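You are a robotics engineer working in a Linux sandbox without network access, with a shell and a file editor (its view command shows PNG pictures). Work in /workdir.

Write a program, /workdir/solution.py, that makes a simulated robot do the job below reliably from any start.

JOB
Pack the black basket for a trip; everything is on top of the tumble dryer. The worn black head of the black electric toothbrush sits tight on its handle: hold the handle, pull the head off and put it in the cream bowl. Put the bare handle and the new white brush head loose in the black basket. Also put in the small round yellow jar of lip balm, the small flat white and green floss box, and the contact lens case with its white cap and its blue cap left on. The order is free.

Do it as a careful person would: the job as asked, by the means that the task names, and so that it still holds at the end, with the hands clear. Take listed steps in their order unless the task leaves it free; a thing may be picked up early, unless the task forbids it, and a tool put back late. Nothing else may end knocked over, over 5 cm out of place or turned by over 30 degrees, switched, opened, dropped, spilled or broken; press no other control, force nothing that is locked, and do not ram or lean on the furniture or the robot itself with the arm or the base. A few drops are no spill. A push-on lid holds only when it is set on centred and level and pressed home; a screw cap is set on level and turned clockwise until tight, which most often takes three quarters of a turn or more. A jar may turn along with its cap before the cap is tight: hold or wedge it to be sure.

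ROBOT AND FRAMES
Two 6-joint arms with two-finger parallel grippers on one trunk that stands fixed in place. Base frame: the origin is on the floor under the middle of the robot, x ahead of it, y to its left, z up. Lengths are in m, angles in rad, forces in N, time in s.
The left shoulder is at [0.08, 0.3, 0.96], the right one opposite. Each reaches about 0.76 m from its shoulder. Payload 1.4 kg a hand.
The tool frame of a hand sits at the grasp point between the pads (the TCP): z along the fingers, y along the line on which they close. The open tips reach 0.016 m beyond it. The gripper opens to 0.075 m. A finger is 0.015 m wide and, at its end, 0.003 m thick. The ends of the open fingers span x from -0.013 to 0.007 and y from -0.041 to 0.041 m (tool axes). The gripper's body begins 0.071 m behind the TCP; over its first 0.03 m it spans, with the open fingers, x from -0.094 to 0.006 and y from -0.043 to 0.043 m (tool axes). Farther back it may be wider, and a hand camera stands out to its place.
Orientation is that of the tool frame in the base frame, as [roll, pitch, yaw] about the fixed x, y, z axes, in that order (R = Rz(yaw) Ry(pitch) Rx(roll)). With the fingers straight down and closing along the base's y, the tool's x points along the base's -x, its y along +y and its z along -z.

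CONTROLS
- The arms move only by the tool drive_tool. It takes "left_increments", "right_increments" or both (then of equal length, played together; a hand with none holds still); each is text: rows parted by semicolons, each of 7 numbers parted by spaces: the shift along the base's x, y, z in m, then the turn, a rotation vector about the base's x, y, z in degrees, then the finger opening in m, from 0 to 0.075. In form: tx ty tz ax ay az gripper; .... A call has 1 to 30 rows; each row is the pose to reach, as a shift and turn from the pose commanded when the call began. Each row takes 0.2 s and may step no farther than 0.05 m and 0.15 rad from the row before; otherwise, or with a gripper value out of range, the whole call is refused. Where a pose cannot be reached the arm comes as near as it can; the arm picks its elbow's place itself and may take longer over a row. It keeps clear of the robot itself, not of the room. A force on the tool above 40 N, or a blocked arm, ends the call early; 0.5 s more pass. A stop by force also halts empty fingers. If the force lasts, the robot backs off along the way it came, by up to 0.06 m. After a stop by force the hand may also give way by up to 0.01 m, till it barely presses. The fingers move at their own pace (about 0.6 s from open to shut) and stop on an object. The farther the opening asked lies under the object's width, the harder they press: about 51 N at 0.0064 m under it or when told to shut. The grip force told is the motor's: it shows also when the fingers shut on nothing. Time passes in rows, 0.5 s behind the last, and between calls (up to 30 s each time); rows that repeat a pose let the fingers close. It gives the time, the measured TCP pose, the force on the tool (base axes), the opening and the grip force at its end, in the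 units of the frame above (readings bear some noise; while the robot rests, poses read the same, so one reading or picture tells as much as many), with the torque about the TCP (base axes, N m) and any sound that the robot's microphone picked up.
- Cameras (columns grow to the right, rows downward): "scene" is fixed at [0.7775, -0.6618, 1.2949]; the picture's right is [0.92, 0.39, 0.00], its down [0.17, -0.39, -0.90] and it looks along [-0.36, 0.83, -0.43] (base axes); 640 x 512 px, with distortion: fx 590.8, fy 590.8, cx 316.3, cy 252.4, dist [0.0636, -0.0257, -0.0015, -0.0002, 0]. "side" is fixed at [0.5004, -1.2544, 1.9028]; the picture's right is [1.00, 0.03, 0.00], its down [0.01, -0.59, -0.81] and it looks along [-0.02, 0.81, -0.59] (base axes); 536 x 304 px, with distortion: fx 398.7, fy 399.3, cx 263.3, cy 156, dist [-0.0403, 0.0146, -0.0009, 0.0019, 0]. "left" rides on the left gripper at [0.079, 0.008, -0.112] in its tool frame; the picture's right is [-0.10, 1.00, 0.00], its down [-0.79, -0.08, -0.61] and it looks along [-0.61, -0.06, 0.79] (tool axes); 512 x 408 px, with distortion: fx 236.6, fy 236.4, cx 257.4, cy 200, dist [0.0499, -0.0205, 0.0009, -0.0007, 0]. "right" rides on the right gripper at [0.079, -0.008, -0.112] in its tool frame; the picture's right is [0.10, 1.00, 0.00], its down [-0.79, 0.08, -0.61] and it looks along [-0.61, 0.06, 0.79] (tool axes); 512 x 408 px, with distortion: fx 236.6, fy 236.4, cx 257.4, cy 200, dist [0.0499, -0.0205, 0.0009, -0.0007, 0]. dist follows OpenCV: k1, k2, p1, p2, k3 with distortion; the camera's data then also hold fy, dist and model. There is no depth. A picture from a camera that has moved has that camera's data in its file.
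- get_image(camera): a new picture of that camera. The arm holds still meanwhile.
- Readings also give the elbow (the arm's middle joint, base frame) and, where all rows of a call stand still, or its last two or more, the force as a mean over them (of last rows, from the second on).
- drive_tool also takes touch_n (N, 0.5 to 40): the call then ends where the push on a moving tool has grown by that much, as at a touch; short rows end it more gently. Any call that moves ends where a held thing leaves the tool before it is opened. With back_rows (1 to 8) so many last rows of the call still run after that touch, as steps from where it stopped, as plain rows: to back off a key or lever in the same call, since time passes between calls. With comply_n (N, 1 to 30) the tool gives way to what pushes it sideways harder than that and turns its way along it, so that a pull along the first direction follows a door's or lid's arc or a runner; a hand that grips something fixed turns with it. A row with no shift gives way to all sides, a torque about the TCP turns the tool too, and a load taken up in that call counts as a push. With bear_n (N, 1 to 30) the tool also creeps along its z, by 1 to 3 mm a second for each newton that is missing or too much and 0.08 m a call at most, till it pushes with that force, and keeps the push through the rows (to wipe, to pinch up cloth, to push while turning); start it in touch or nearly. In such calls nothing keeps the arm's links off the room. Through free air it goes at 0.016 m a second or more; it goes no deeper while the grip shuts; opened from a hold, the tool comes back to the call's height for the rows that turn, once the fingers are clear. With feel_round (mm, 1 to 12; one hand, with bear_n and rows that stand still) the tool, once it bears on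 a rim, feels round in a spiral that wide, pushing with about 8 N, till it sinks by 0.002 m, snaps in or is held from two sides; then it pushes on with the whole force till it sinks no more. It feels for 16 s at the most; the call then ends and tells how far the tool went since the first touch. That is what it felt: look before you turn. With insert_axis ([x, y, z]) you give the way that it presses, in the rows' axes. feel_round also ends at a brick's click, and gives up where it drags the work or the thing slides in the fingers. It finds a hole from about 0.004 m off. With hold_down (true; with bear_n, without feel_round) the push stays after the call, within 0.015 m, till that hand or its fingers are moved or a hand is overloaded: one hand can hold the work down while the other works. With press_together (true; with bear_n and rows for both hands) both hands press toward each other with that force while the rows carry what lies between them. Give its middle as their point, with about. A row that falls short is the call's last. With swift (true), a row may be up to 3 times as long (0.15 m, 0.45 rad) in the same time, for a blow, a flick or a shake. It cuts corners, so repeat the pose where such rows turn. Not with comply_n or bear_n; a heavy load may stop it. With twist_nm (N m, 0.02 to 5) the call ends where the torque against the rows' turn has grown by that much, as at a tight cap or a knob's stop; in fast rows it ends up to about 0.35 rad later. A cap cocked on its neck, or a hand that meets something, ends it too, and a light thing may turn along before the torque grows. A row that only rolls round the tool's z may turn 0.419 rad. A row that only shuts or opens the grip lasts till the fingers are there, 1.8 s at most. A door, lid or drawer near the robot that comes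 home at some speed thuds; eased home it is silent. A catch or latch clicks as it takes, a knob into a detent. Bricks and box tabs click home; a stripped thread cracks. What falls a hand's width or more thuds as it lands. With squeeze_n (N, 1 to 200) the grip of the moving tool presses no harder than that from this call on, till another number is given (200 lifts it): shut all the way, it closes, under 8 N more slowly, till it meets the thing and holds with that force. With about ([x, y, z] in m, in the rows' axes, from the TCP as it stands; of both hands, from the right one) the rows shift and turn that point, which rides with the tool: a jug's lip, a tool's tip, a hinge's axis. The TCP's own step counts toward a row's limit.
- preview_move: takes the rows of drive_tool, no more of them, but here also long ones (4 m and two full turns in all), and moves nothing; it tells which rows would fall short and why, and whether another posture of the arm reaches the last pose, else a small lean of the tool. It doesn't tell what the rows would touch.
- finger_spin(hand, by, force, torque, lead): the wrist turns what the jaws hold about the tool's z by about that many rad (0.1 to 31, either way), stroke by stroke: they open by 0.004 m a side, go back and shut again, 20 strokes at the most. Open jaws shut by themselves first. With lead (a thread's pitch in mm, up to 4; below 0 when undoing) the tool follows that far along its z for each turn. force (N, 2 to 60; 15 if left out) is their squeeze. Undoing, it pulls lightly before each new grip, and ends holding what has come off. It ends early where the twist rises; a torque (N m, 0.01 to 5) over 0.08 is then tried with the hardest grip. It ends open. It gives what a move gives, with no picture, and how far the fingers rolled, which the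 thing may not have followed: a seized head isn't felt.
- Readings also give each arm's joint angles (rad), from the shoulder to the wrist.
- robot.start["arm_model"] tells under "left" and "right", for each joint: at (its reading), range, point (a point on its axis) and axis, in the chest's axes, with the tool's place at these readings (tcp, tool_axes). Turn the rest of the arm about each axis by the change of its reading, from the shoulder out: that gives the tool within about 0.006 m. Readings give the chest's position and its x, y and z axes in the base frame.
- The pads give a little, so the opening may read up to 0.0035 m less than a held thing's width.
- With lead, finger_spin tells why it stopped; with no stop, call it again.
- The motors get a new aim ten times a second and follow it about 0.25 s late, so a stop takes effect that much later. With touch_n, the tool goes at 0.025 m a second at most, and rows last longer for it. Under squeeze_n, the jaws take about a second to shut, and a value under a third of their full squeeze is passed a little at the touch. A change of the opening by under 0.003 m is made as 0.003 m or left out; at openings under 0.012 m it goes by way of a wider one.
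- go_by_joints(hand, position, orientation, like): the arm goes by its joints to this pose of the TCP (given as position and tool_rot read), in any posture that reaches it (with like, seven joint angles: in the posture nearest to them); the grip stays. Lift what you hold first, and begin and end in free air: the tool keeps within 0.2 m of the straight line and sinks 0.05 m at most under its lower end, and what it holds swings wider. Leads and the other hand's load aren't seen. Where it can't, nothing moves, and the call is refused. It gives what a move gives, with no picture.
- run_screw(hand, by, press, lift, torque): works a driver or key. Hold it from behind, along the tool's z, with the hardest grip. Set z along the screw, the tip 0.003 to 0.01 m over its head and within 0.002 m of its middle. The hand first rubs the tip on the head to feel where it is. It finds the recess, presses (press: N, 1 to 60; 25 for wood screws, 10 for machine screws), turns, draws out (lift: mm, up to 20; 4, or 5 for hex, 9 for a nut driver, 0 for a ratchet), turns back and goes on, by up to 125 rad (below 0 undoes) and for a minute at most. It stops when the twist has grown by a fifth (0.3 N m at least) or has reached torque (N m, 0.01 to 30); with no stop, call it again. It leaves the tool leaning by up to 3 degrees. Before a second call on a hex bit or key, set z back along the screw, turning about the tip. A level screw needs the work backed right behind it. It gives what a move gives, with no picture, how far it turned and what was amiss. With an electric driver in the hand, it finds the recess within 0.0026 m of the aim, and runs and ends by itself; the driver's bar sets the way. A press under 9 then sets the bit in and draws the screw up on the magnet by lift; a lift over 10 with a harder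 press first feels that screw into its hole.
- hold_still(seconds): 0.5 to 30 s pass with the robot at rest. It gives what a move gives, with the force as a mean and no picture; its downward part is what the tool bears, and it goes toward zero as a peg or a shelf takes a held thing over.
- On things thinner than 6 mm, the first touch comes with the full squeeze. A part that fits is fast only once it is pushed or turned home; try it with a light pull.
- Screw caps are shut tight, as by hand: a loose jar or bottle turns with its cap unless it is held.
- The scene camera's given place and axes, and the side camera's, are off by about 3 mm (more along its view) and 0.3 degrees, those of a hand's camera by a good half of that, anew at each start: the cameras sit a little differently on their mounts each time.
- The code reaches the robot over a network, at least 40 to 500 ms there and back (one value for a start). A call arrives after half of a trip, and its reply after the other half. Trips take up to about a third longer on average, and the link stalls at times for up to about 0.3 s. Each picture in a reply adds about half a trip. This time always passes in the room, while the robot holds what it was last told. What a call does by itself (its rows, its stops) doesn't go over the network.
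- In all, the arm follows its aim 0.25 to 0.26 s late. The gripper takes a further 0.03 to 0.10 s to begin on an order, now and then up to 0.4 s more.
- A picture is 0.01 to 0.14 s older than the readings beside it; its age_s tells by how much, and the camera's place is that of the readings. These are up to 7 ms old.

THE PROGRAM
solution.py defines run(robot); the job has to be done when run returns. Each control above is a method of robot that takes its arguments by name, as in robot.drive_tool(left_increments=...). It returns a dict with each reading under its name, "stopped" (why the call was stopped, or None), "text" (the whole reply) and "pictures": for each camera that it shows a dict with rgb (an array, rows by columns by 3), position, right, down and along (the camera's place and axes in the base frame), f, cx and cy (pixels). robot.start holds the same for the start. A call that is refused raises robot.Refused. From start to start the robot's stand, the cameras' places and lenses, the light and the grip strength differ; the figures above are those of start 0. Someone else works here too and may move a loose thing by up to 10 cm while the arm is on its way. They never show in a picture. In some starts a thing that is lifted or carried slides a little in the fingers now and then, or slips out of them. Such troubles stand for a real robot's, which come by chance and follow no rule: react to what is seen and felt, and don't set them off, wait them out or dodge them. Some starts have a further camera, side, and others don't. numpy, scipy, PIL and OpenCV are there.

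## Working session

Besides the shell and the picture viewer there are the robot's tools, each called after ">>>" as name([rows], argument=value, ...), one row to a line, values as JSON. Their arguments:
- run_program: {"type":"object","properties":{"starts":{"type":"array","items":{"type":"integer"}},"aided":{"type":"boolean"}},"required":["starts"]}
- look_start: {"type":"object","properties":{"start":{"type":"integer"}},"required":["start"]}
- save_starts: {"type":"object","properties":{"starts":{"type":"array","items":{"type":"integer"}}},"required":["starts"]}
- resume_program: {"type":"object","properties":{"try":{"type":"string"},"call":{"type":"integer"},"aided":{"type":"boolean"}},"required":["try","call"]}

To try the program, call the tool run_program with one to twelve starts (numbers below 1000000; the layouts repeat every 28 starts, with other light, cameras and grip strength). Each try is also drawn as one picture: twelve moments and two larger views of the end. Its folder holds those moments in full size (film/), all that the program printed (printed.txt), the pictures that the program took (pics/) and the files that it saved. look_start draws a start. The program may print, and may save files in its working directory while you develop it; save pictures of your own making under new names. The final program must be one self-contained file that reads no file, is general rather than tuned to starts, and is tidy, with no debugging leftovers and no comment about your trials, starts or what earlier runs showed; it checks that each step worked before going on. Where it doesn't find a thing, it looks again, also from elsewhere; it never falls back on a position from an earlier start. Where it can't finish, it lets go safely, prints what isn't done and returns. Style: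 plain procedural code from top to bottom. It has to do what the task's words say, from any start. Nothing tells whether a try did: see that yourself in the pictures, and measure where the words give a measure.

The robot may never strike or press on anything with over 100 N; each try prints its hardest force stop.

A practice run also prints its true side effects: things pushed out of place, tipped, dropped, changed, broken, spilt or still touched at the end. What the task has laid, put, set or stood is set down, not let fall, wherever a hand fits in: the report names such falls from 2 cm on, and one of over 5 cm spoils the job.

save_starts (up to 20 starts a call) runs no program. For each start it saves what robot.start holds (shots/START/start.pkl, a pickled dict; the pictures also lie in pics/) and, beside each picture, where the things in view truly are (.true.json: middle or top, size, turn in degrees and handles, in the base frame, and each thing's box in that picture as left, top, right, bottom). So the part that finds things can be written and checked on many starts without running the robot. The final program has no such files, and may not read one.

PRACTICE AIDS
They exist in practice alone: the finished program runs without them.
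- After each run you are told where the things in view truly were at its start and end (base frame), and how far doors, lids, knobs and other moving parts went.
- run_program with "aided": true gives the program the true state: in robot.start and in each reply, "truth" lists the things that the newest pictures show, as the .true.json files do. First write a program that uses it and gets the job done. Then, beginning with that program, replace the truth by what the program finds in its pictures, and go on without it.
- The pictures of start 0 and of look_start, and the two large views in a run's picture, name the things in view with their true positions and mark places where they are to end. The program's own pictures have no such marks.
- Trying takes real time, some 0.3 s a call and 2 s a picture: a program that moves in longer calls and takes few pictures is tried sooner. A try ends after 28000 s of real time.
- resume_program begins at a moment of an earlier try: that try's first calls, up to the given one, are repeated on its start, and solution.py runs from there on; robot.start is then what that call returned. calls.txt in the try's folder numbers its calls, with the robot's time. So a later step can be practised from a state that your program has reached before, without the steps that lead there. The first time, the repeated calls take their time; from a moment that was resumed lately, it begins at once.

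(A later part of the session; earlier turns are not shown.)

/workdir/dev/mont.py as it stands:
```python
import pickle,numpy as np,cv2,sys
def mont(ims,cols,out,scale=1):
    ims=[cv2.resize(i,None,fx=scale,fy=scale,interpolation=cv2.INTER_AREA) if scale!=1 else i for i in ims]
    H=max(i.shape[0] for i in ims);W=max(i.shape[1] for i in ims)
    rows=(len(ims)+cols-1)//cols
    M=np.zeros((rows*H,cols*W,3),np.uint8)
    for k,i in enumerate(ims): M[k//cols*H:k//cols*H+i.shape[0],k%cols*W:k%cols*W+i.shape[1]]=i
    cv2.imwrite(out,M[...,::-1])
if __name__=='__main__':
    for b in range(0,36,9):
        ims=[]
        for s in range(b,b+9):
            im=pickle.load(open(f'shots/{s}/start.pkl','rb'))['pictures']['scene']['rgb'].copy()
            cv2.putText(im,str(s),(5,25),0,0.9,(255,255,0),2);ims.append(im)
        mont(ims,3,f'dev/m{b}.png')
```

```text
truly, at the end (base frame, m): electric toothbrush middle [0.542, -0.021, 0.884], turned -110.0 degrees; lip balm jar middle [0.582, -0.002, 0.867], turned -87.0 degrees; sealed floss box middle [0.508, -0.031, 0.862], turned -178.0 degrees; new brush head middle [0.502, 0.014, 0.87], turned -90.0 degrees; tumble dryer start button middle [0.354, -0.235, 0.76], slid to -0.0 (shut 0.0, open 0.002); tumble dryer water tank middle [0.428, 0.208, 0.768], slid to 0.0 (shut 0.0, open 0.2); tumble dryer power button middle [0.354, -0.13, 0.76], slid to -0.0 (shut 0.0, open 0.002); blue hand towel middle [0.631, 0.485, 0.858], its own corners [[0.478, 0.384, 0.855], [0.778, 0.384, 0.854], [0.779, 0.392, 0.863], [0.481, 0.393, 0.864]], 58% lying open; lather bowl middle [0.65, 0.22, 0.873], turned -90.0 degrees; worn brush head middle [0.662, 0.221, 0.882], turned 22.0 degrees; washing machine program dial middle [0.366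, 0.655, 0.776], turned to 0.0 degrees (shut 0.0, open 315.0); tumble dryer program dial middle [0.346, 0.025, 0.776], turned to 0.0 degrees (shut 0.0, open 315.0); black brush basket middle [0.531, -0.019, 0.895], turned 0.0 degrees; white lens case cap middle [0.545, -0.031, 0.864], turned 92.0 degrees; blue lens case cap middle [0.544, 0.001, 0.864], turned 92.0 degrees
truly, parts that move: tumble dryer start button slides from 0 (shut) to 2 (open) mm: -0 at the start, -0 to -0 on the way, -0 at the end; tumble dryer water tank slides from 0 (shut) to 200 (open) mm: 0 at the start, 0 to 0 on the way, 0 at the end; washing machine start button slides from 0 (shut) to 2 (open) mm: -0 at the start, -0 to -0 on the way, -0 at the end; tumble dryer power button slides from 0 (shut) to 2 (open) mm: -0 at the start, -0 to -0 on the way, -0 at the end; washing machine power button slides from 0 (shut) to 2 (open) mm: -0 at the start, -0 to -0 on the way, -0 at the end; tumble dryer program dial turns from 0 (shut) to 315 (open) degrees: 0 at the start, 0 to 0 on the way, 0 at the end; washing machine program dial turns from 0 (shut) to 315 (open) degrees: 0 at the start, 0 to 0 on the way, 0 at the end; tumble dryer door turns from 0 (shut) to 130 (open) degrees: 0 at the start, 0 to 0 on the way, 0 at the end

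start 147: the program ran to its end; ended at 336 s after 203 calls; force stops 0; side effects: none; picture: runs/059_start147/film.png
truly, at the start (base frame, m): electric toothbrush middle [0.506, 0.22, 0.866], turned -90.0 degrees; black brush basket top [0.48, 0.08, 0.853], turned 0.0 degrees; lip balm jar middle [0.54, -0.03, 0.863], turned -90.0 degrees; sealed floss box middle [0.47, 0.32, 0.858], turned -90.0 degrees; contact lens case middle [0.45, -0.04, 0.856], turned 0.0 degrees; new brush head middle [0.519, -0.131, 0.856], turned 0.0 degrees; worn brush head middle [0.389, 0.22, 0.865], turned -90.0 degrees; tumble dryer water tank middle [0.378, 0.308, 0.768], slid to 0.0 (shut 0.0, open 0.2); lather bowl middle [0.6, 0.32, 0.873], turned -90.0 degrees; tumble dryer start button middle [0.304, -0.135, 0.76], slid to -0.0 (shut 0.0, open 0.002); tumble dryer program dial middle [0.296, 0.125, 0.776], turned to 0.0 degrees (shut 0.0, open 315.0); black brush basket middle [0.48, 0.08, 0.895], turned 0.0 degrees; white lens case cap middle [0.434, -0.04, 0.86], turned 0.0 degrees; blue lens case cap middle [0.466, -0.04, 0.86], turned 0.0 degrees; blue hand towel middle [0.581, 0.585, 0.858], its own corners [[0.428, 0.484, 0.855], [0.728, 0.484, 0.854], [0.729, 0.492, 0.863], [0.431, 0.493, 0.864]], 58% lying open; tooth mug middle [0.7, -0.1, 0.898], turned -90.0 degrees
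truly, at the end (base frame, m): electric toothbrush middle [0.469, 0.092, 0.889], turned 119.0 degrees; lip balm jar middle [0.535, 0.089, 0.868], turned -76.0 degrees; sealed floss box middle [0.445, 0.069, 0.862], turned -178.0 degrees; new brush head middle [0.454, 0.112, 0.87], turned -112.0 degrees; tumble dryer water tank middle [0.378, 0.308, 0.768], slid to 0.0 (shut 0.0, open 0.2); worn brush head middle [0.599, 0.317, 0.883], turned 133.0 degrees; lather bowl middle [0.601, 0.321, 0.873], turned -91.0 degrees; tumble dryer program dial middle [0.296, 0.125, 0.776], turned to 0.0 degrees (shut 0.0, open 315.0); tumble dryer start button middle [0.304, -0.135, 0.76], slid to -0.0 (shut 0.0, open 0.002); white lens case cap middle [0.492, 0.097, 0.864], turned -88.0 degrees; black brush basket middle [0.48, 0.079, 0.895], turned 0.0 degrees; blue lens case cap middle [0.493, 0.065, 0.864], turned -88.0 degrees; blue hand towel middle [0.581, 0.585, 0.858], its own corners [[0.428, 0.484, 0.855], [0.728, 0.484, 0.854], [0.729, 0.492, 0.863], [0.431, 0.493, 0.864]], 58% lying open
truly, parts that move: tumble dryer water tank slides from 0 (shut) to 200 (open) mm: 0 at the start, 0 to 0 on the way, 0 at the end; tumble dryer start button slides from 0 (shut) to 2 (open) mm: -0 at the start, -0 to -0 on the way, -0 at the end; tumble dryer program dial turns from 0 (shut) to 315 (open) degrees: 0 at the start, 0 to 0 on the way, 0 at the end; tumble dryer power button slides from 0 (shut) to 2 (open) mm: -0 at the start, -0 to -0 on the way, -0 at the end; toothbrush power button slides from 0 (shut) to 3 (open) mm: -0 at the start, -0 to -0 on the way, -0 at the end

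start 148: the program ran to its end; ended at 312 s after 195 calls; force stops 0; side effects: none; picture: runs/059_start148/film.png
truly, at the start (base frame, m): electric toothbrush middle [0.506, 0.17, 0.866], turned -90.0 degrees; lip balm jar middle [0.54, -0.08, 0.863], turned -90.0 degrees; sealed floss box middle [0.47, 0.27, 0.858], turned -90.0 degrees; contact lens case middle [0.45, -0.09, 0.856], turned 0.0 degrees; new brush head middle [0.519, -0.181, 0.856], turned 0.0 degrees; tumble dryer water tank middle [0.378, 0.258, 0.768], slid to 0.0 (shut 0.0, open 0.2); worn brush head middle [0.389, 0.17, 0.865], turned -90.0 degrees; washing machine start button middle [0.324, 0.445, 0.76], slid to -0.0 (shut 0.0, open 0.002); lather bowl middle [0.6, 0.27, 0.873], turned -90.0 degrees; white lens case cap middle [0.434, -0.09, 0.86], turned 0.0 degrees; blue lens case cap middle [0.466, -0.09, 0.86], turned 0.0 degrees; tumble dryer program dial middle [0.296, 0.075, 0.776], turned to 0.0 degrees (shut 0.0, open 315.0); black brush basket middle [0.48, 0.03, 0.895], turned 0.0 degrees; blue hand towel middle [0.581, 0.535, 0.858], its own corners [[0.428, 0.434, 0.855], [0.728, 0.434, 0.854], [0.729, 0.442, 0.863], [0.431, 0.443, 0.864]], 58% lying open; tooth mug middle [0.7, -0.15, 0.898], turned -90.0 degrees
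truly, at the end (base frame, m): electric toothbrush middle [0.488, 0.025, 0.884], turned -105.0 degrees; black brush basket top [0.48, 0.03, 0.853], turned 0.0 degrees; lip balm jar middle [0.526, 0.047, 0.867], turned -85.0 degrees; sealed floss box middle [0.446, 0.021, 0.862], turned -179.0 degrees; new brush head middle [0.45, 0.063, 0.869], turned -98.0 degrees; tumble dryer start button middle [0.304, -0.185, 0.76], slid to -0.0 (shut 0.0, open 0.002); lather bowl middle [0.6, 0.27, 0.873], turned -90.0 degrees; worn brush head middle [0.611, 0.263, 0.881], turned 154.0 degrees; blue hand towel middle [0.581, 0.535, 0.858], its own corners [[0.428, 0.434, 0.855], [0.728, 0.434, 0.854], [0.729, 0.442, 0.863], [0.431, 0.443, 0.864]], 58% lying open; tumble dryer program dial middle [0.296, 0.075, 0.776], turned to 0.0 degrees (shut 0.0, open 315.0); tumble dryer power button middle [0.304, -0.08, 0.76], slid to -0.0 (shut 0.0, open 0.002); blue lens case cap middle [0.492, 0.044, 0.864], turned 88.0 degrees; black brush basket middle [0.48, 0.03, 0.895], turned 0.0 degrees; white lens case cap middle [0.49, 0.012, 0.864], turned 88.0 degrees; tooth mug middle [0.7, -0.15, 0.898], turned -90.0 degrees
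truly, parts that move: tumble dryer water tank slides from 0 (shut) to 200 (open) mm: 0 at the start, 0 to 0 on the way, 0 at the end; washing machine start button slides from 0 (shut) to 2 (open) mm: -0 at the start, -0 to -0 on the way, -0 at the end; tumble dryer program dial turns from 0 (shut) to 315 (open) degrees: 0 at the start, 0 to 0 on the way, 0 at the end; washing machine program dial turns from 0 (shut) to 315 (open) degrees: 0 at the start, 0 to 0 on the way, 0 at the end; tumble dryer door turns from 0 (shut) to 130 (open) degrees: 0 at the start, 0 to 0 on the way, 0 at the end; toothbrush power button slides from 0 (shut) to 3 (open) mm: -0 at the start, -0 to -0 on the way, -0 at the end; tumble dryer start button slides from 0 (shut) to 2 (open) mm: -0 at the start, -0 to -0 on the way, -0 at the end; tumble dryer power button slides from 0 (shut) to 2 (open) mm: -0 at the start, -0 to -0 on the way, -0 at the end

start 149: the program ran to its end; ended at 311 s after 197 calls; force stops 0; side effects: none; picture: runs/059_start149/film.png
truly, at the start (base frame, m): electric toothbrush middle [0.556, 0.12, 0.866], turned -90.0 degrees; black brush basket top [0.53, -0.02, 0.853], turned 0.0 degrees; lip balm jar middle [0.59, -0.13, 0.863], turned -90.0 degrees; sealed floss box middle [0.52, 0.22, 0.858], turned -90.0 degrees; contact lens case middle [0.5, -0.14, 0.856], turned 0.0 degrees; new brush head middle [0.569, -0.231, 0.856], turned 0.0 degrees; tumble dryer start button middle [0.354, -0.235, 0.76], slid to -0.0 (shut 0.0, open 0.002); tumble dryer water tank middle [0.428, 0.208, 0.768], slid to 0.0 (shut 0.0, open 0.2); washing machine start button middle [0.374, 0.395, 0.76], slid to -0.0 (shut 0.0, open 0.002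); white lens case cap middle [0.484, -0.14, 0.86], turned 0.0 degrees; worn brush head middle [0.439, 0.12, 0.865], turned -90.0 degrees; blue lens case cap middle [0.516, -0.14, 0.86], turned 0.0 degrees; tumble dryer power button middle [0.354, -0.13, 0.76], slid to -0.0 (shut 0.0, open 0.002); washing machine power button middle [0.374, 0.5, 0.76], slid to -0.0 (shut 0.0, open 0.002); lather bowl middle [0.65, 0.22, 0.873], turned -90.0 degrees; blue hand towel middle [0.631, 0.485, 0.858], its own corners [[0.478, 0.384, 0.855], [0.778, 0.384, 0.854], [0.779, 0.392, 0.863], [0.481, 0.393, 0.864]], 58% lying open
truly, at the end (base frame, m): electric toothbrush middle [0.537, -0.033, 0.888], turned 73.0 degrees; black brush basket top [0.531, -0.022, 0.853], turned 1.0 degrees; lip balm jar middle [0.575, 0.0, 0.867], turned -69.0 degrees; sealed floss box middle [0.504, -0.031, 0.862], turned 180.0 degrees; new brush head middle [0.498, -0.009, 0.889], turned 91.0 degrees; tumble dryer start button middle [0.354, -0.235, 0.76], slid to -0.0 (shut 0.0, open 0.002); tumble dryer power button middle [0.354, -0.13, 0.76], slid to -0.0 (shut 0.0, open 0.002); blue hand towel middle [0.631, 0.485, 0.858], its own corners [[0.478, 0.384, 0.855], [0.778, 0.384, 0.854], [0.779, 0.392, 0.863], [0.481, 0.393, 0.864]], 58% lying open; lather bowl middle [0.65, 0.22, 0.873], turned -90.0 degrees; blue lens case cap middle [0.489, -0.014, 0.88], turned 83.0 degrees; worn brush head middle [0.664, 0.221, 0.882], turned 151.0 degrees; black brush basket middle [0.531, -0.022, 0.895], turned 1.0 degrees; tumble dryer program dial middle [0.346, 0.025, 0.776], turned to 0.0 degrees (shut 0.0, open 315.0)
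truly, parts that move: tumble dryer start button slides from 0 (shut) to 2 (open) mm: -0 at the start, -0 to -0 on the way, -0 at the end; tumble dryer water tank slides from 0 (shut) to 200 (open) mm: 0 at the start, 0 to 0 on the way, 0 at the end; washing machine start button slides from 0 (shut) to 2 (open) mm: -0 at the start, -0 to -0 on the way, -0 at the end; tumble dryer power button slides from 0 (shut) to 2 (open) mm: -0 at the start, -0 to -0 on the way, -0 at the end; washing machine power button slides from 0 (shut) to 2 (open) mm: -0 at the start, -0 to -0 on the way, -0 at the end; tumble dryer program dial turns from 0 (shut) to 315 (open) degrees: 0 at the start, 0 to 0 on the way, 0 at the end; washing machine program dial turns from 0 (shut) to 315 (open) degrees: 0 at the start, 0 to 0 on the way, 0 at the end; toothbrush power button slides from 0 (shut) to 3 (open) mm: -0 at the start, -0 to -0 on the way, -0 at the end

start 150: the program ran to its end; ended at 372 s after 223 calls; force stops 0; side effects: none; picture: runs/059_start150/film.png
truly, at the start (base frame, m): electric toothbrush middle [0.506, 0.22, 0.866], turned -90.0 degrees; black brush basket top [0.48, 0.08, 0.853], turned 0.0 degrees; lip balm jar middle [0.54, -0.03, 0.863], turned -90.0 degrees; sealed floss box middle [0.47, 0.32, 0.858], turned -90.0 degrees; contact lens case middle [0.45, -0.04, 0.856], turned 0.0 degrees; new brush head middle [0.519, -0.131, 0.856], turned 0.0 degrees; worn brush head middle [0.389, 0.22, 0.865], turned -90.0 degrees; tumble dryer water tank middle [0.378, 0.308, 0.768], slid to 0.0 (shut 0.0, open 0.2); lather bowl middle [0.6, 0.32, 0.873], turned -90.0 degrees; tumble dryer start button middle [0.304, -0.135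, 0.76], slid to -0.0 (shut 0.0, open 0.002); tumble dryer program dial middle [0.296, 0.125, 0.776], turned to 0.0 degrees (shut 0.0, open 315.0); black brush basket middle [0.48, 0.08, 0.895], turned 0.0 degrees; washing machine start button middle [0.324, 0.495, 0.76], slid to -0.0 (shut 0.0, open 0.002); white lens case cap middle [0.434, -0.04, 0.86], turned 0.0 degrees; blue lens case cap middle [0.466, -0.04, 0.86], turned 0.0 degrees; blue hand towel middle [0.581, 0.585, 0.858], its own corners [[0.428, 0.484, 0.855], [0.728, 0.484, 0.854], [0.729, 0.492, 0.863], [0.431, 0.493, 0.864]], 58% lying open
truly, at the end (base frame, m): electric toothbrush middle [0.47, 0.096, 0.89], turned 106.0 degrees; lip balm jar middle [0.515, 0.094, 0.867], turned -76.0 degrees; sealed floss box middle [0.442, 0.071, 0.862], turned -171.0 degrees; new brush head middle [0.442, 0.112, 0.869], turned -19.0 degrees; worn brush head middle [0.599, 0.317, 0.882], turned 66.0 degrees; lather bowl middle [0.603, 0.32, 0.873], turned -91.0 degrees; blue lens case cap middle [0.478, 0.098, 0.864], turned 106.0 degrees; black brush basket middle [0.48, 0.08, 0.895], turned 0.0 degrees; tumble dryer start button middle [0.304, -0.135, 0.76], slid to -0.0 (shut 0.0, open 0.002); blue hand towel middle [0.581, 0.585, 0.858], its own corners [[0.428, 0.484, 0.855], [0.728, 0.484, 0.854], [0.729, 0.492, 0.863], [0.431, 0.493, 0.864]], 58% lying open
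truly, parts that move: tumble dryer water tank slides from 0 (shut) to 200 (open) mm: 0 at the start, 0 to 0 on the way, 0 at the end; tumble dryer start button slides from 0 (shut) to 2 (open) mm: -0 at the start, -0 to -0 on the way, -0 at the end; tumble dryer program dial turns from 0 (shut) to 315 (open) degrees: 0 at the start, 0 to 0 on the way, 0 at the end; washing machine start button slides from 0 (shut) to 2 (open) mm: -0 at the start, -0 to -0 on the way, -0 at the end; tumble dryer power button slides from 0 (shut) to 2 (open) mm: -0 at the start, -0 to -0 on the way, -0 at the end; toothbrush power button slides from 0 (shut) to 3 (open) mm: -0 at the start, -0 to -0 on the way, -0 at the end

start 151: the program ran to its end; ended at 329 s after 197 calls; force stops 0; side effects: none; picture: runs/059_start151/film.png
truly, at the start (base frame, m): electric toothbrush middle [0.506, 0.17, 0.866], turned -90.0 degrees; black brush basket top [0.48, 0.03, 0.853], turned 0.0 degrees; lip balm jar middle [0.54, -0.08, 0.863], turned -90.0 degrees; sealed floss box middle [0.47, 0.27, 0.858], turned -90.0 degrees; contact lens case middle [0.45, -0.09, 0.856], turned 0.0 degrees; new brush head middle [0.519, -0.181, 0.856], turned 0.0 degrees; tumble dryer water tank middle [0.378, 0.258, 0.768], slid to 0.0 (shut 0.0, open 0.2); worn brush head middle [0.389, 0.17, 0.865], turned -90.0 degrees; tumble dryer start button middle [0.304, -0.185, 0.76], slid to -0.0 (shut 0.0, open 0.002); lather bowl middle [0.6, 0.27, 0.873], turned -90.0 degrees; white lens case cap middle [0.434, -0.09, 0.86], turned 0.0 degrees; blue lens case cap middle [0.466, -0.09, 0.86], turned 0.0 degrees; tumble dryer program dial middle [0.296, 0.075, 0.776], turned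 to 0.0 degrees (shut 0.0, open 315.0); black brush basket middle [0.48, 0.03, 0.895], turned 0.0 degrees; blue hand towel middle [0.581, 0.535, 0.858], its own corners [[0.428, 0.434, 0.855], [0.728, 0.434, 0.854], [0.729, 0.442, 0.863], [0.431, 0.443, 0.864]], 58% lying open; tooth mug middle [0.7, -0.15, 0.898], turned -90.0 degrees
truly, at the end (base frame, m): electric toothbrush middle [0.484, 0.021, 0.884], turned -101.0 degrees; black brush basket top [0.48, 0.032, 0.853], turned 0.0 degrees; lip balm jar middle [0.528, 0.046, 0.867], turned -74.0 degrees; sealed floss box middle [0.444, 0.022, 0.862], turned -178.0 degrees; new brush head middle [0.453, 0.054, 0.872], turned -89.0 degrees; tumble dryer water tank middle [0.378, 0.258, 0.768], slid to 0.0 (shut 0.0, open 0.2); tumble dryer start button middle [0.304, -0.185, 0.76], slid to -0.0 (shut 0.0, open 0.002); worn brush head middle [0.598, 0.273, 0.881], turned -106.0 degrees; lather bowl middle [0.6, 0.27, 0.873], turned -90.0 degrees; blue hand towel middle [0.581, 0.535, 0.858], its own corners [[0.428, 0.434, 0.855], [0.728, 0.434, 0.854], [0.729, 0.442, 0.863], [0.431, 0.443, 0.864]], 58% lying open; tumble dryer program dial middle [0.296, 0.075, 0.776], turned to 0.0 degrees (shut 0.0, open 315.0); blue lens case cap middle [0.489, 0.055, 0.864], turned 87.0 degrees; tumble dryer power button middle [0.304, -0.08, 0.76], slid to -0.0 (shut 0.0, open 0.002); black brush basket middle [0.48, 0.032, 0.895], turned 0.0 degrees; white lens case cap middle [0.487, 0.023, 0.864], turned 87.0 degrees; laundry pod middle [0.499, 0.73, 0.863], turned -86.0 degrees
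truly, parts that move: tumble dryer water tank slides from 0 (shut) to 200 (open) mm: 0 at the start, 0 to 0 on the way, 0 at the end; tumble dryer start button slides from 0 (shut) to 2 (open) mm: -0 at the start, -0 to -0 on the way, -0 at the end; tumble dryer program dial turns from 0 (shut) to 315 (open) degrees: 0 at the start, 0 to 0 on the way, 0 at the end; tumble dryer door turns from 0 (shut) to 130 (open) degrees: 0 at the start, 0 to 0 on the way, 0 at the end; toothbrush power button slides from 0 (shut) to 3 (open) mm: -0 at the start, -0 to -0 on the way, -0 at the end; tumble dryer power button slides from 0 (shut) to 2 (open) mm: -0 at the start, -0 to -0 on the way, -0 at the end; washing machine program dial turns from 0 (shut) to 315 (open) degrees: 0 at the start, 0 to 0 on the way, 0 at the end
```

```bash
cd /workdir && for s in $(seq 140 151); do echo -n "$s: printed=[$(cat runs/059_start$s/printed.txt | tr '\n' ' ')] pics=$(ls runs/059_start$s/pics/*.png | wc -l) "; grep -ciE "thud|left the tool|stop" runs/059_start$s/calls.txt; done; cat dev/fin.py; cd dev; python fin.py 059_start140 059_start141 059_start142 059_start143 059_start144 059_start145
```

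```text
140: printed=[] pics=29 0
141: printed=[] pics=34 0
142: printed=[] pics=29 0
143: printed=[] pics=30 0
144: printed=[] pics=31 0
145: printed=[] pics=29 0
146: printed=[] pics=30 0
147: printed=[] pics=30 0
148: printed=[] pics=29 0
149: printed=[] pics=29 0
150: printed=[] pics=34 0
151: printed=[] pics=29 0
import sys,glob,cv2,numpy as np
from mont import mont
ims=[]
for run in sys.argv[1:]:
    fs=sorted(glob.glob(f'/workdir/runs/{run}/pics/*.png'))
    for f in (fs[-7],fs[-5],fs[-2]):
        im=cv2.imread(f)[...,::-1];im=(255*(im/255.)**0.5).astype(np.uint8).copy()
        cv2.putText(im,run+' '+f.split('/')[-1][:-4],(4,16),0,.5,(255,255,0),1);ims.append(im)
mont(ims,3,'/workdir/dev/v.png')
```

View /workdir/dev/v.png

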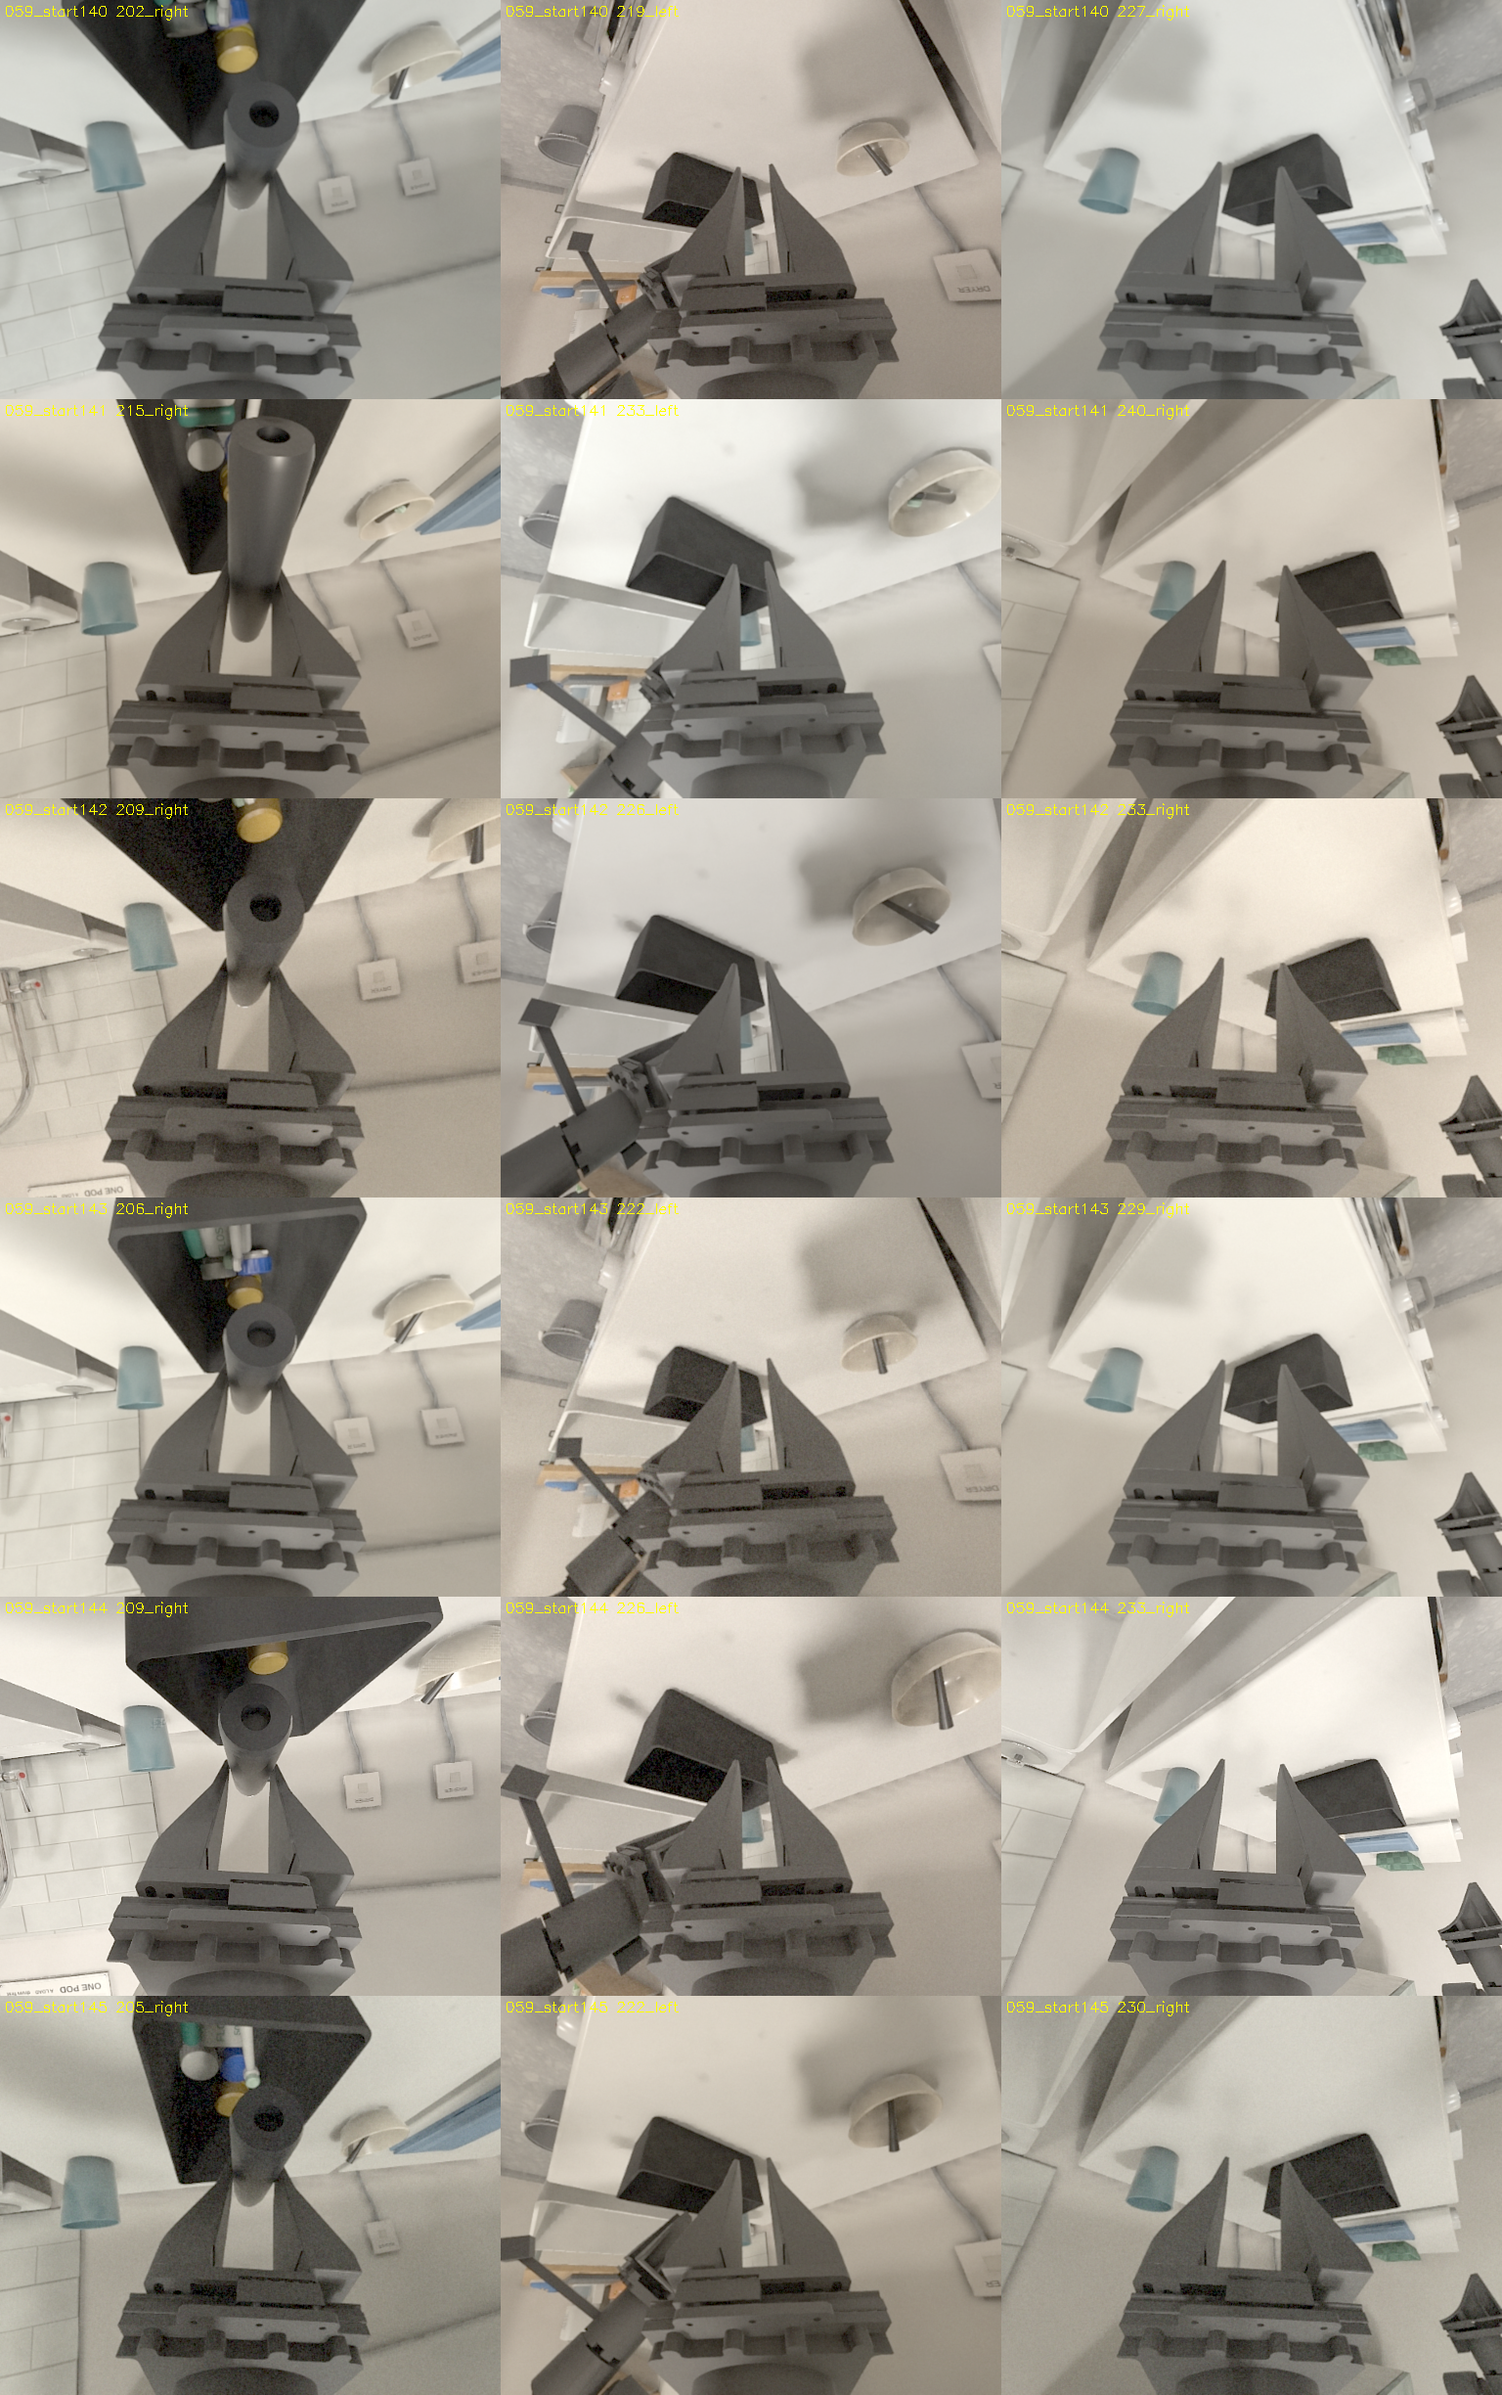

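```bash
cd /workdir/dev && cat > seq.py <<'E'
import sys,glob,cv2,numpy as np
from mont import mont
run=sys.argv[1]; a=int(sys.argv[2]); b=int(sys.argv[3])
fs=[f for f in sorted(glob.glob(f'/workdir/runs/{run}/pics/*.png')) if '/000_' not in f][a:b]
ims=[]
for f in fs:
    im=cv2.imread(f)[...,::-1];im=(255*(im/255.)**0.7).astype(np.uint8)[:330]
    im=cv2.resize(im,None,fx=.6,fy=.6,interpolation=cv2.INTER_AREA).copy()
    cv2.putText(im,f.split('/')[-1][:-4],(4,16),0,.5,(255,0,0),1);ims.append(im)
mont(ims,5,'/workdir/dev/'+(sys.argv[4] if len(sys.argv)>4 else 'v.png'))
E
python seq.py 059_start141 6 -5 v.png; python seq.py 059_start150 6 -5 v2.png
```

```text
(no output)
```

View /workdir/dev/v.png

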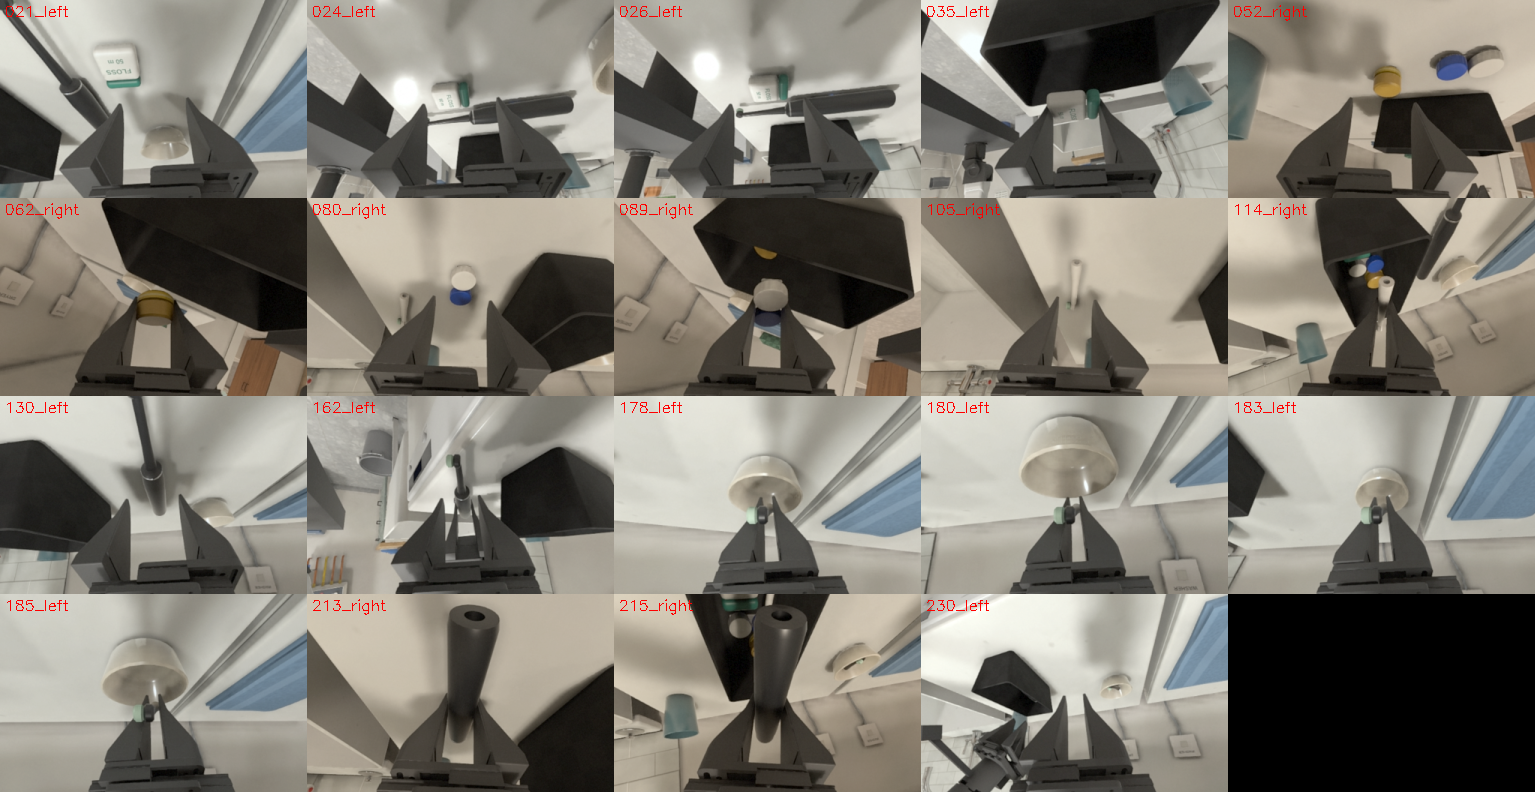

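View /workdir/dev/v2.png

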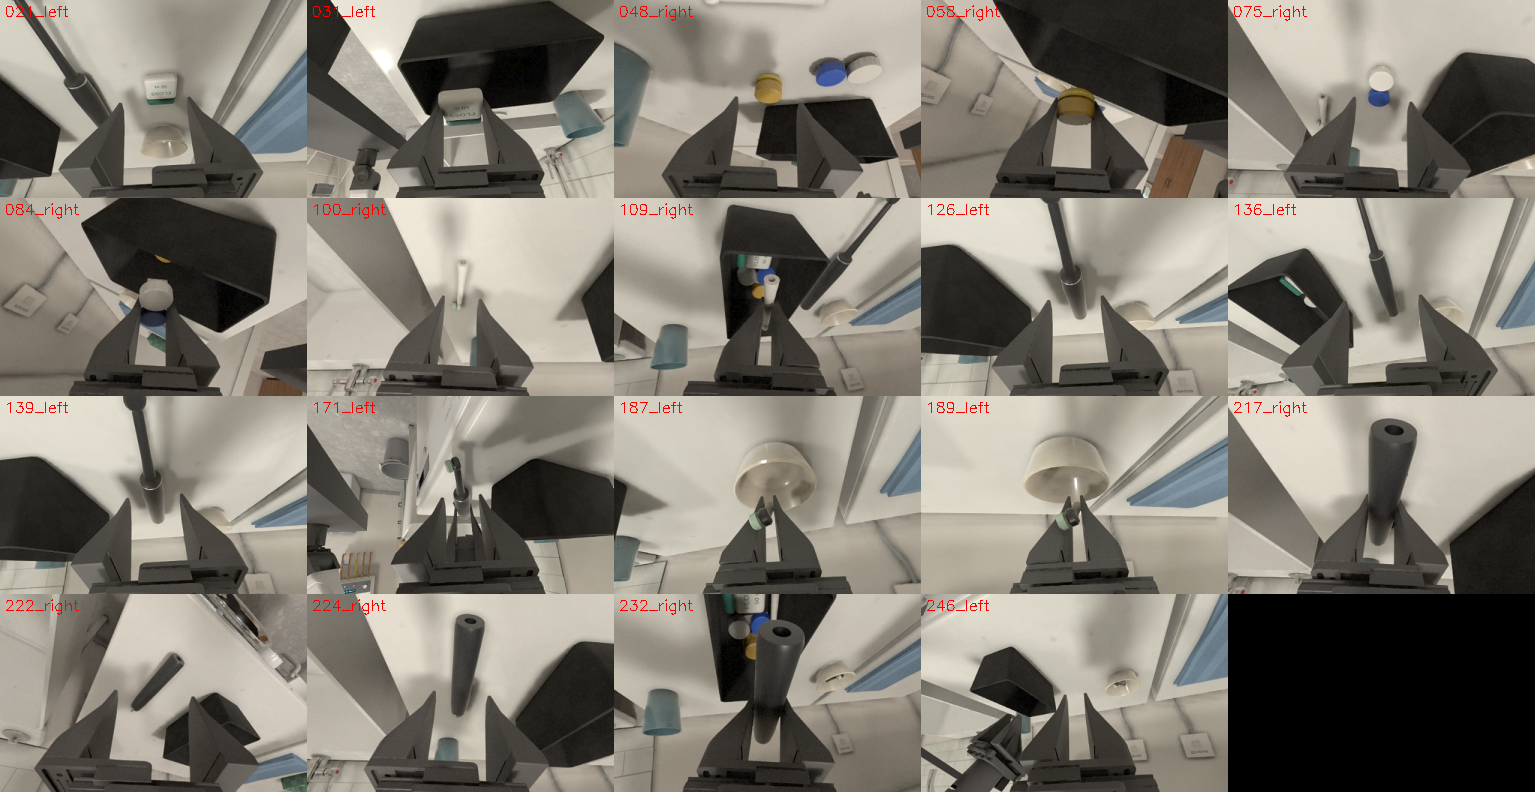

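```bash
cd /workdir/dev && python - <<'E'
import glob,cv2,numpy as np
from mont import mont
ims=[]
for s in range(146,152):
    fs=sorted(glob.glob(f'/workdir/runs/059_start{s}/pics/*.png'))
    for f in (fs[-7],fs[-5]):
        im=cv2.imread(f)[...,::-1];im=(255*(im/255.)**0.5).astype(np.uint8)[:260]
        im=cv2.resize(im,None,fx=.72,fy=.72,interpolation=cv2.INTER_AREA).copy()
        cv2.putText(im,f'{s} '+f.split('/')[-1][:-4],(4,16),0,.5,(255,0,0),1);ims.append(im)
mont(ims,4,'/workdir/dev/v.png')
E
```

```text
(no output)
```

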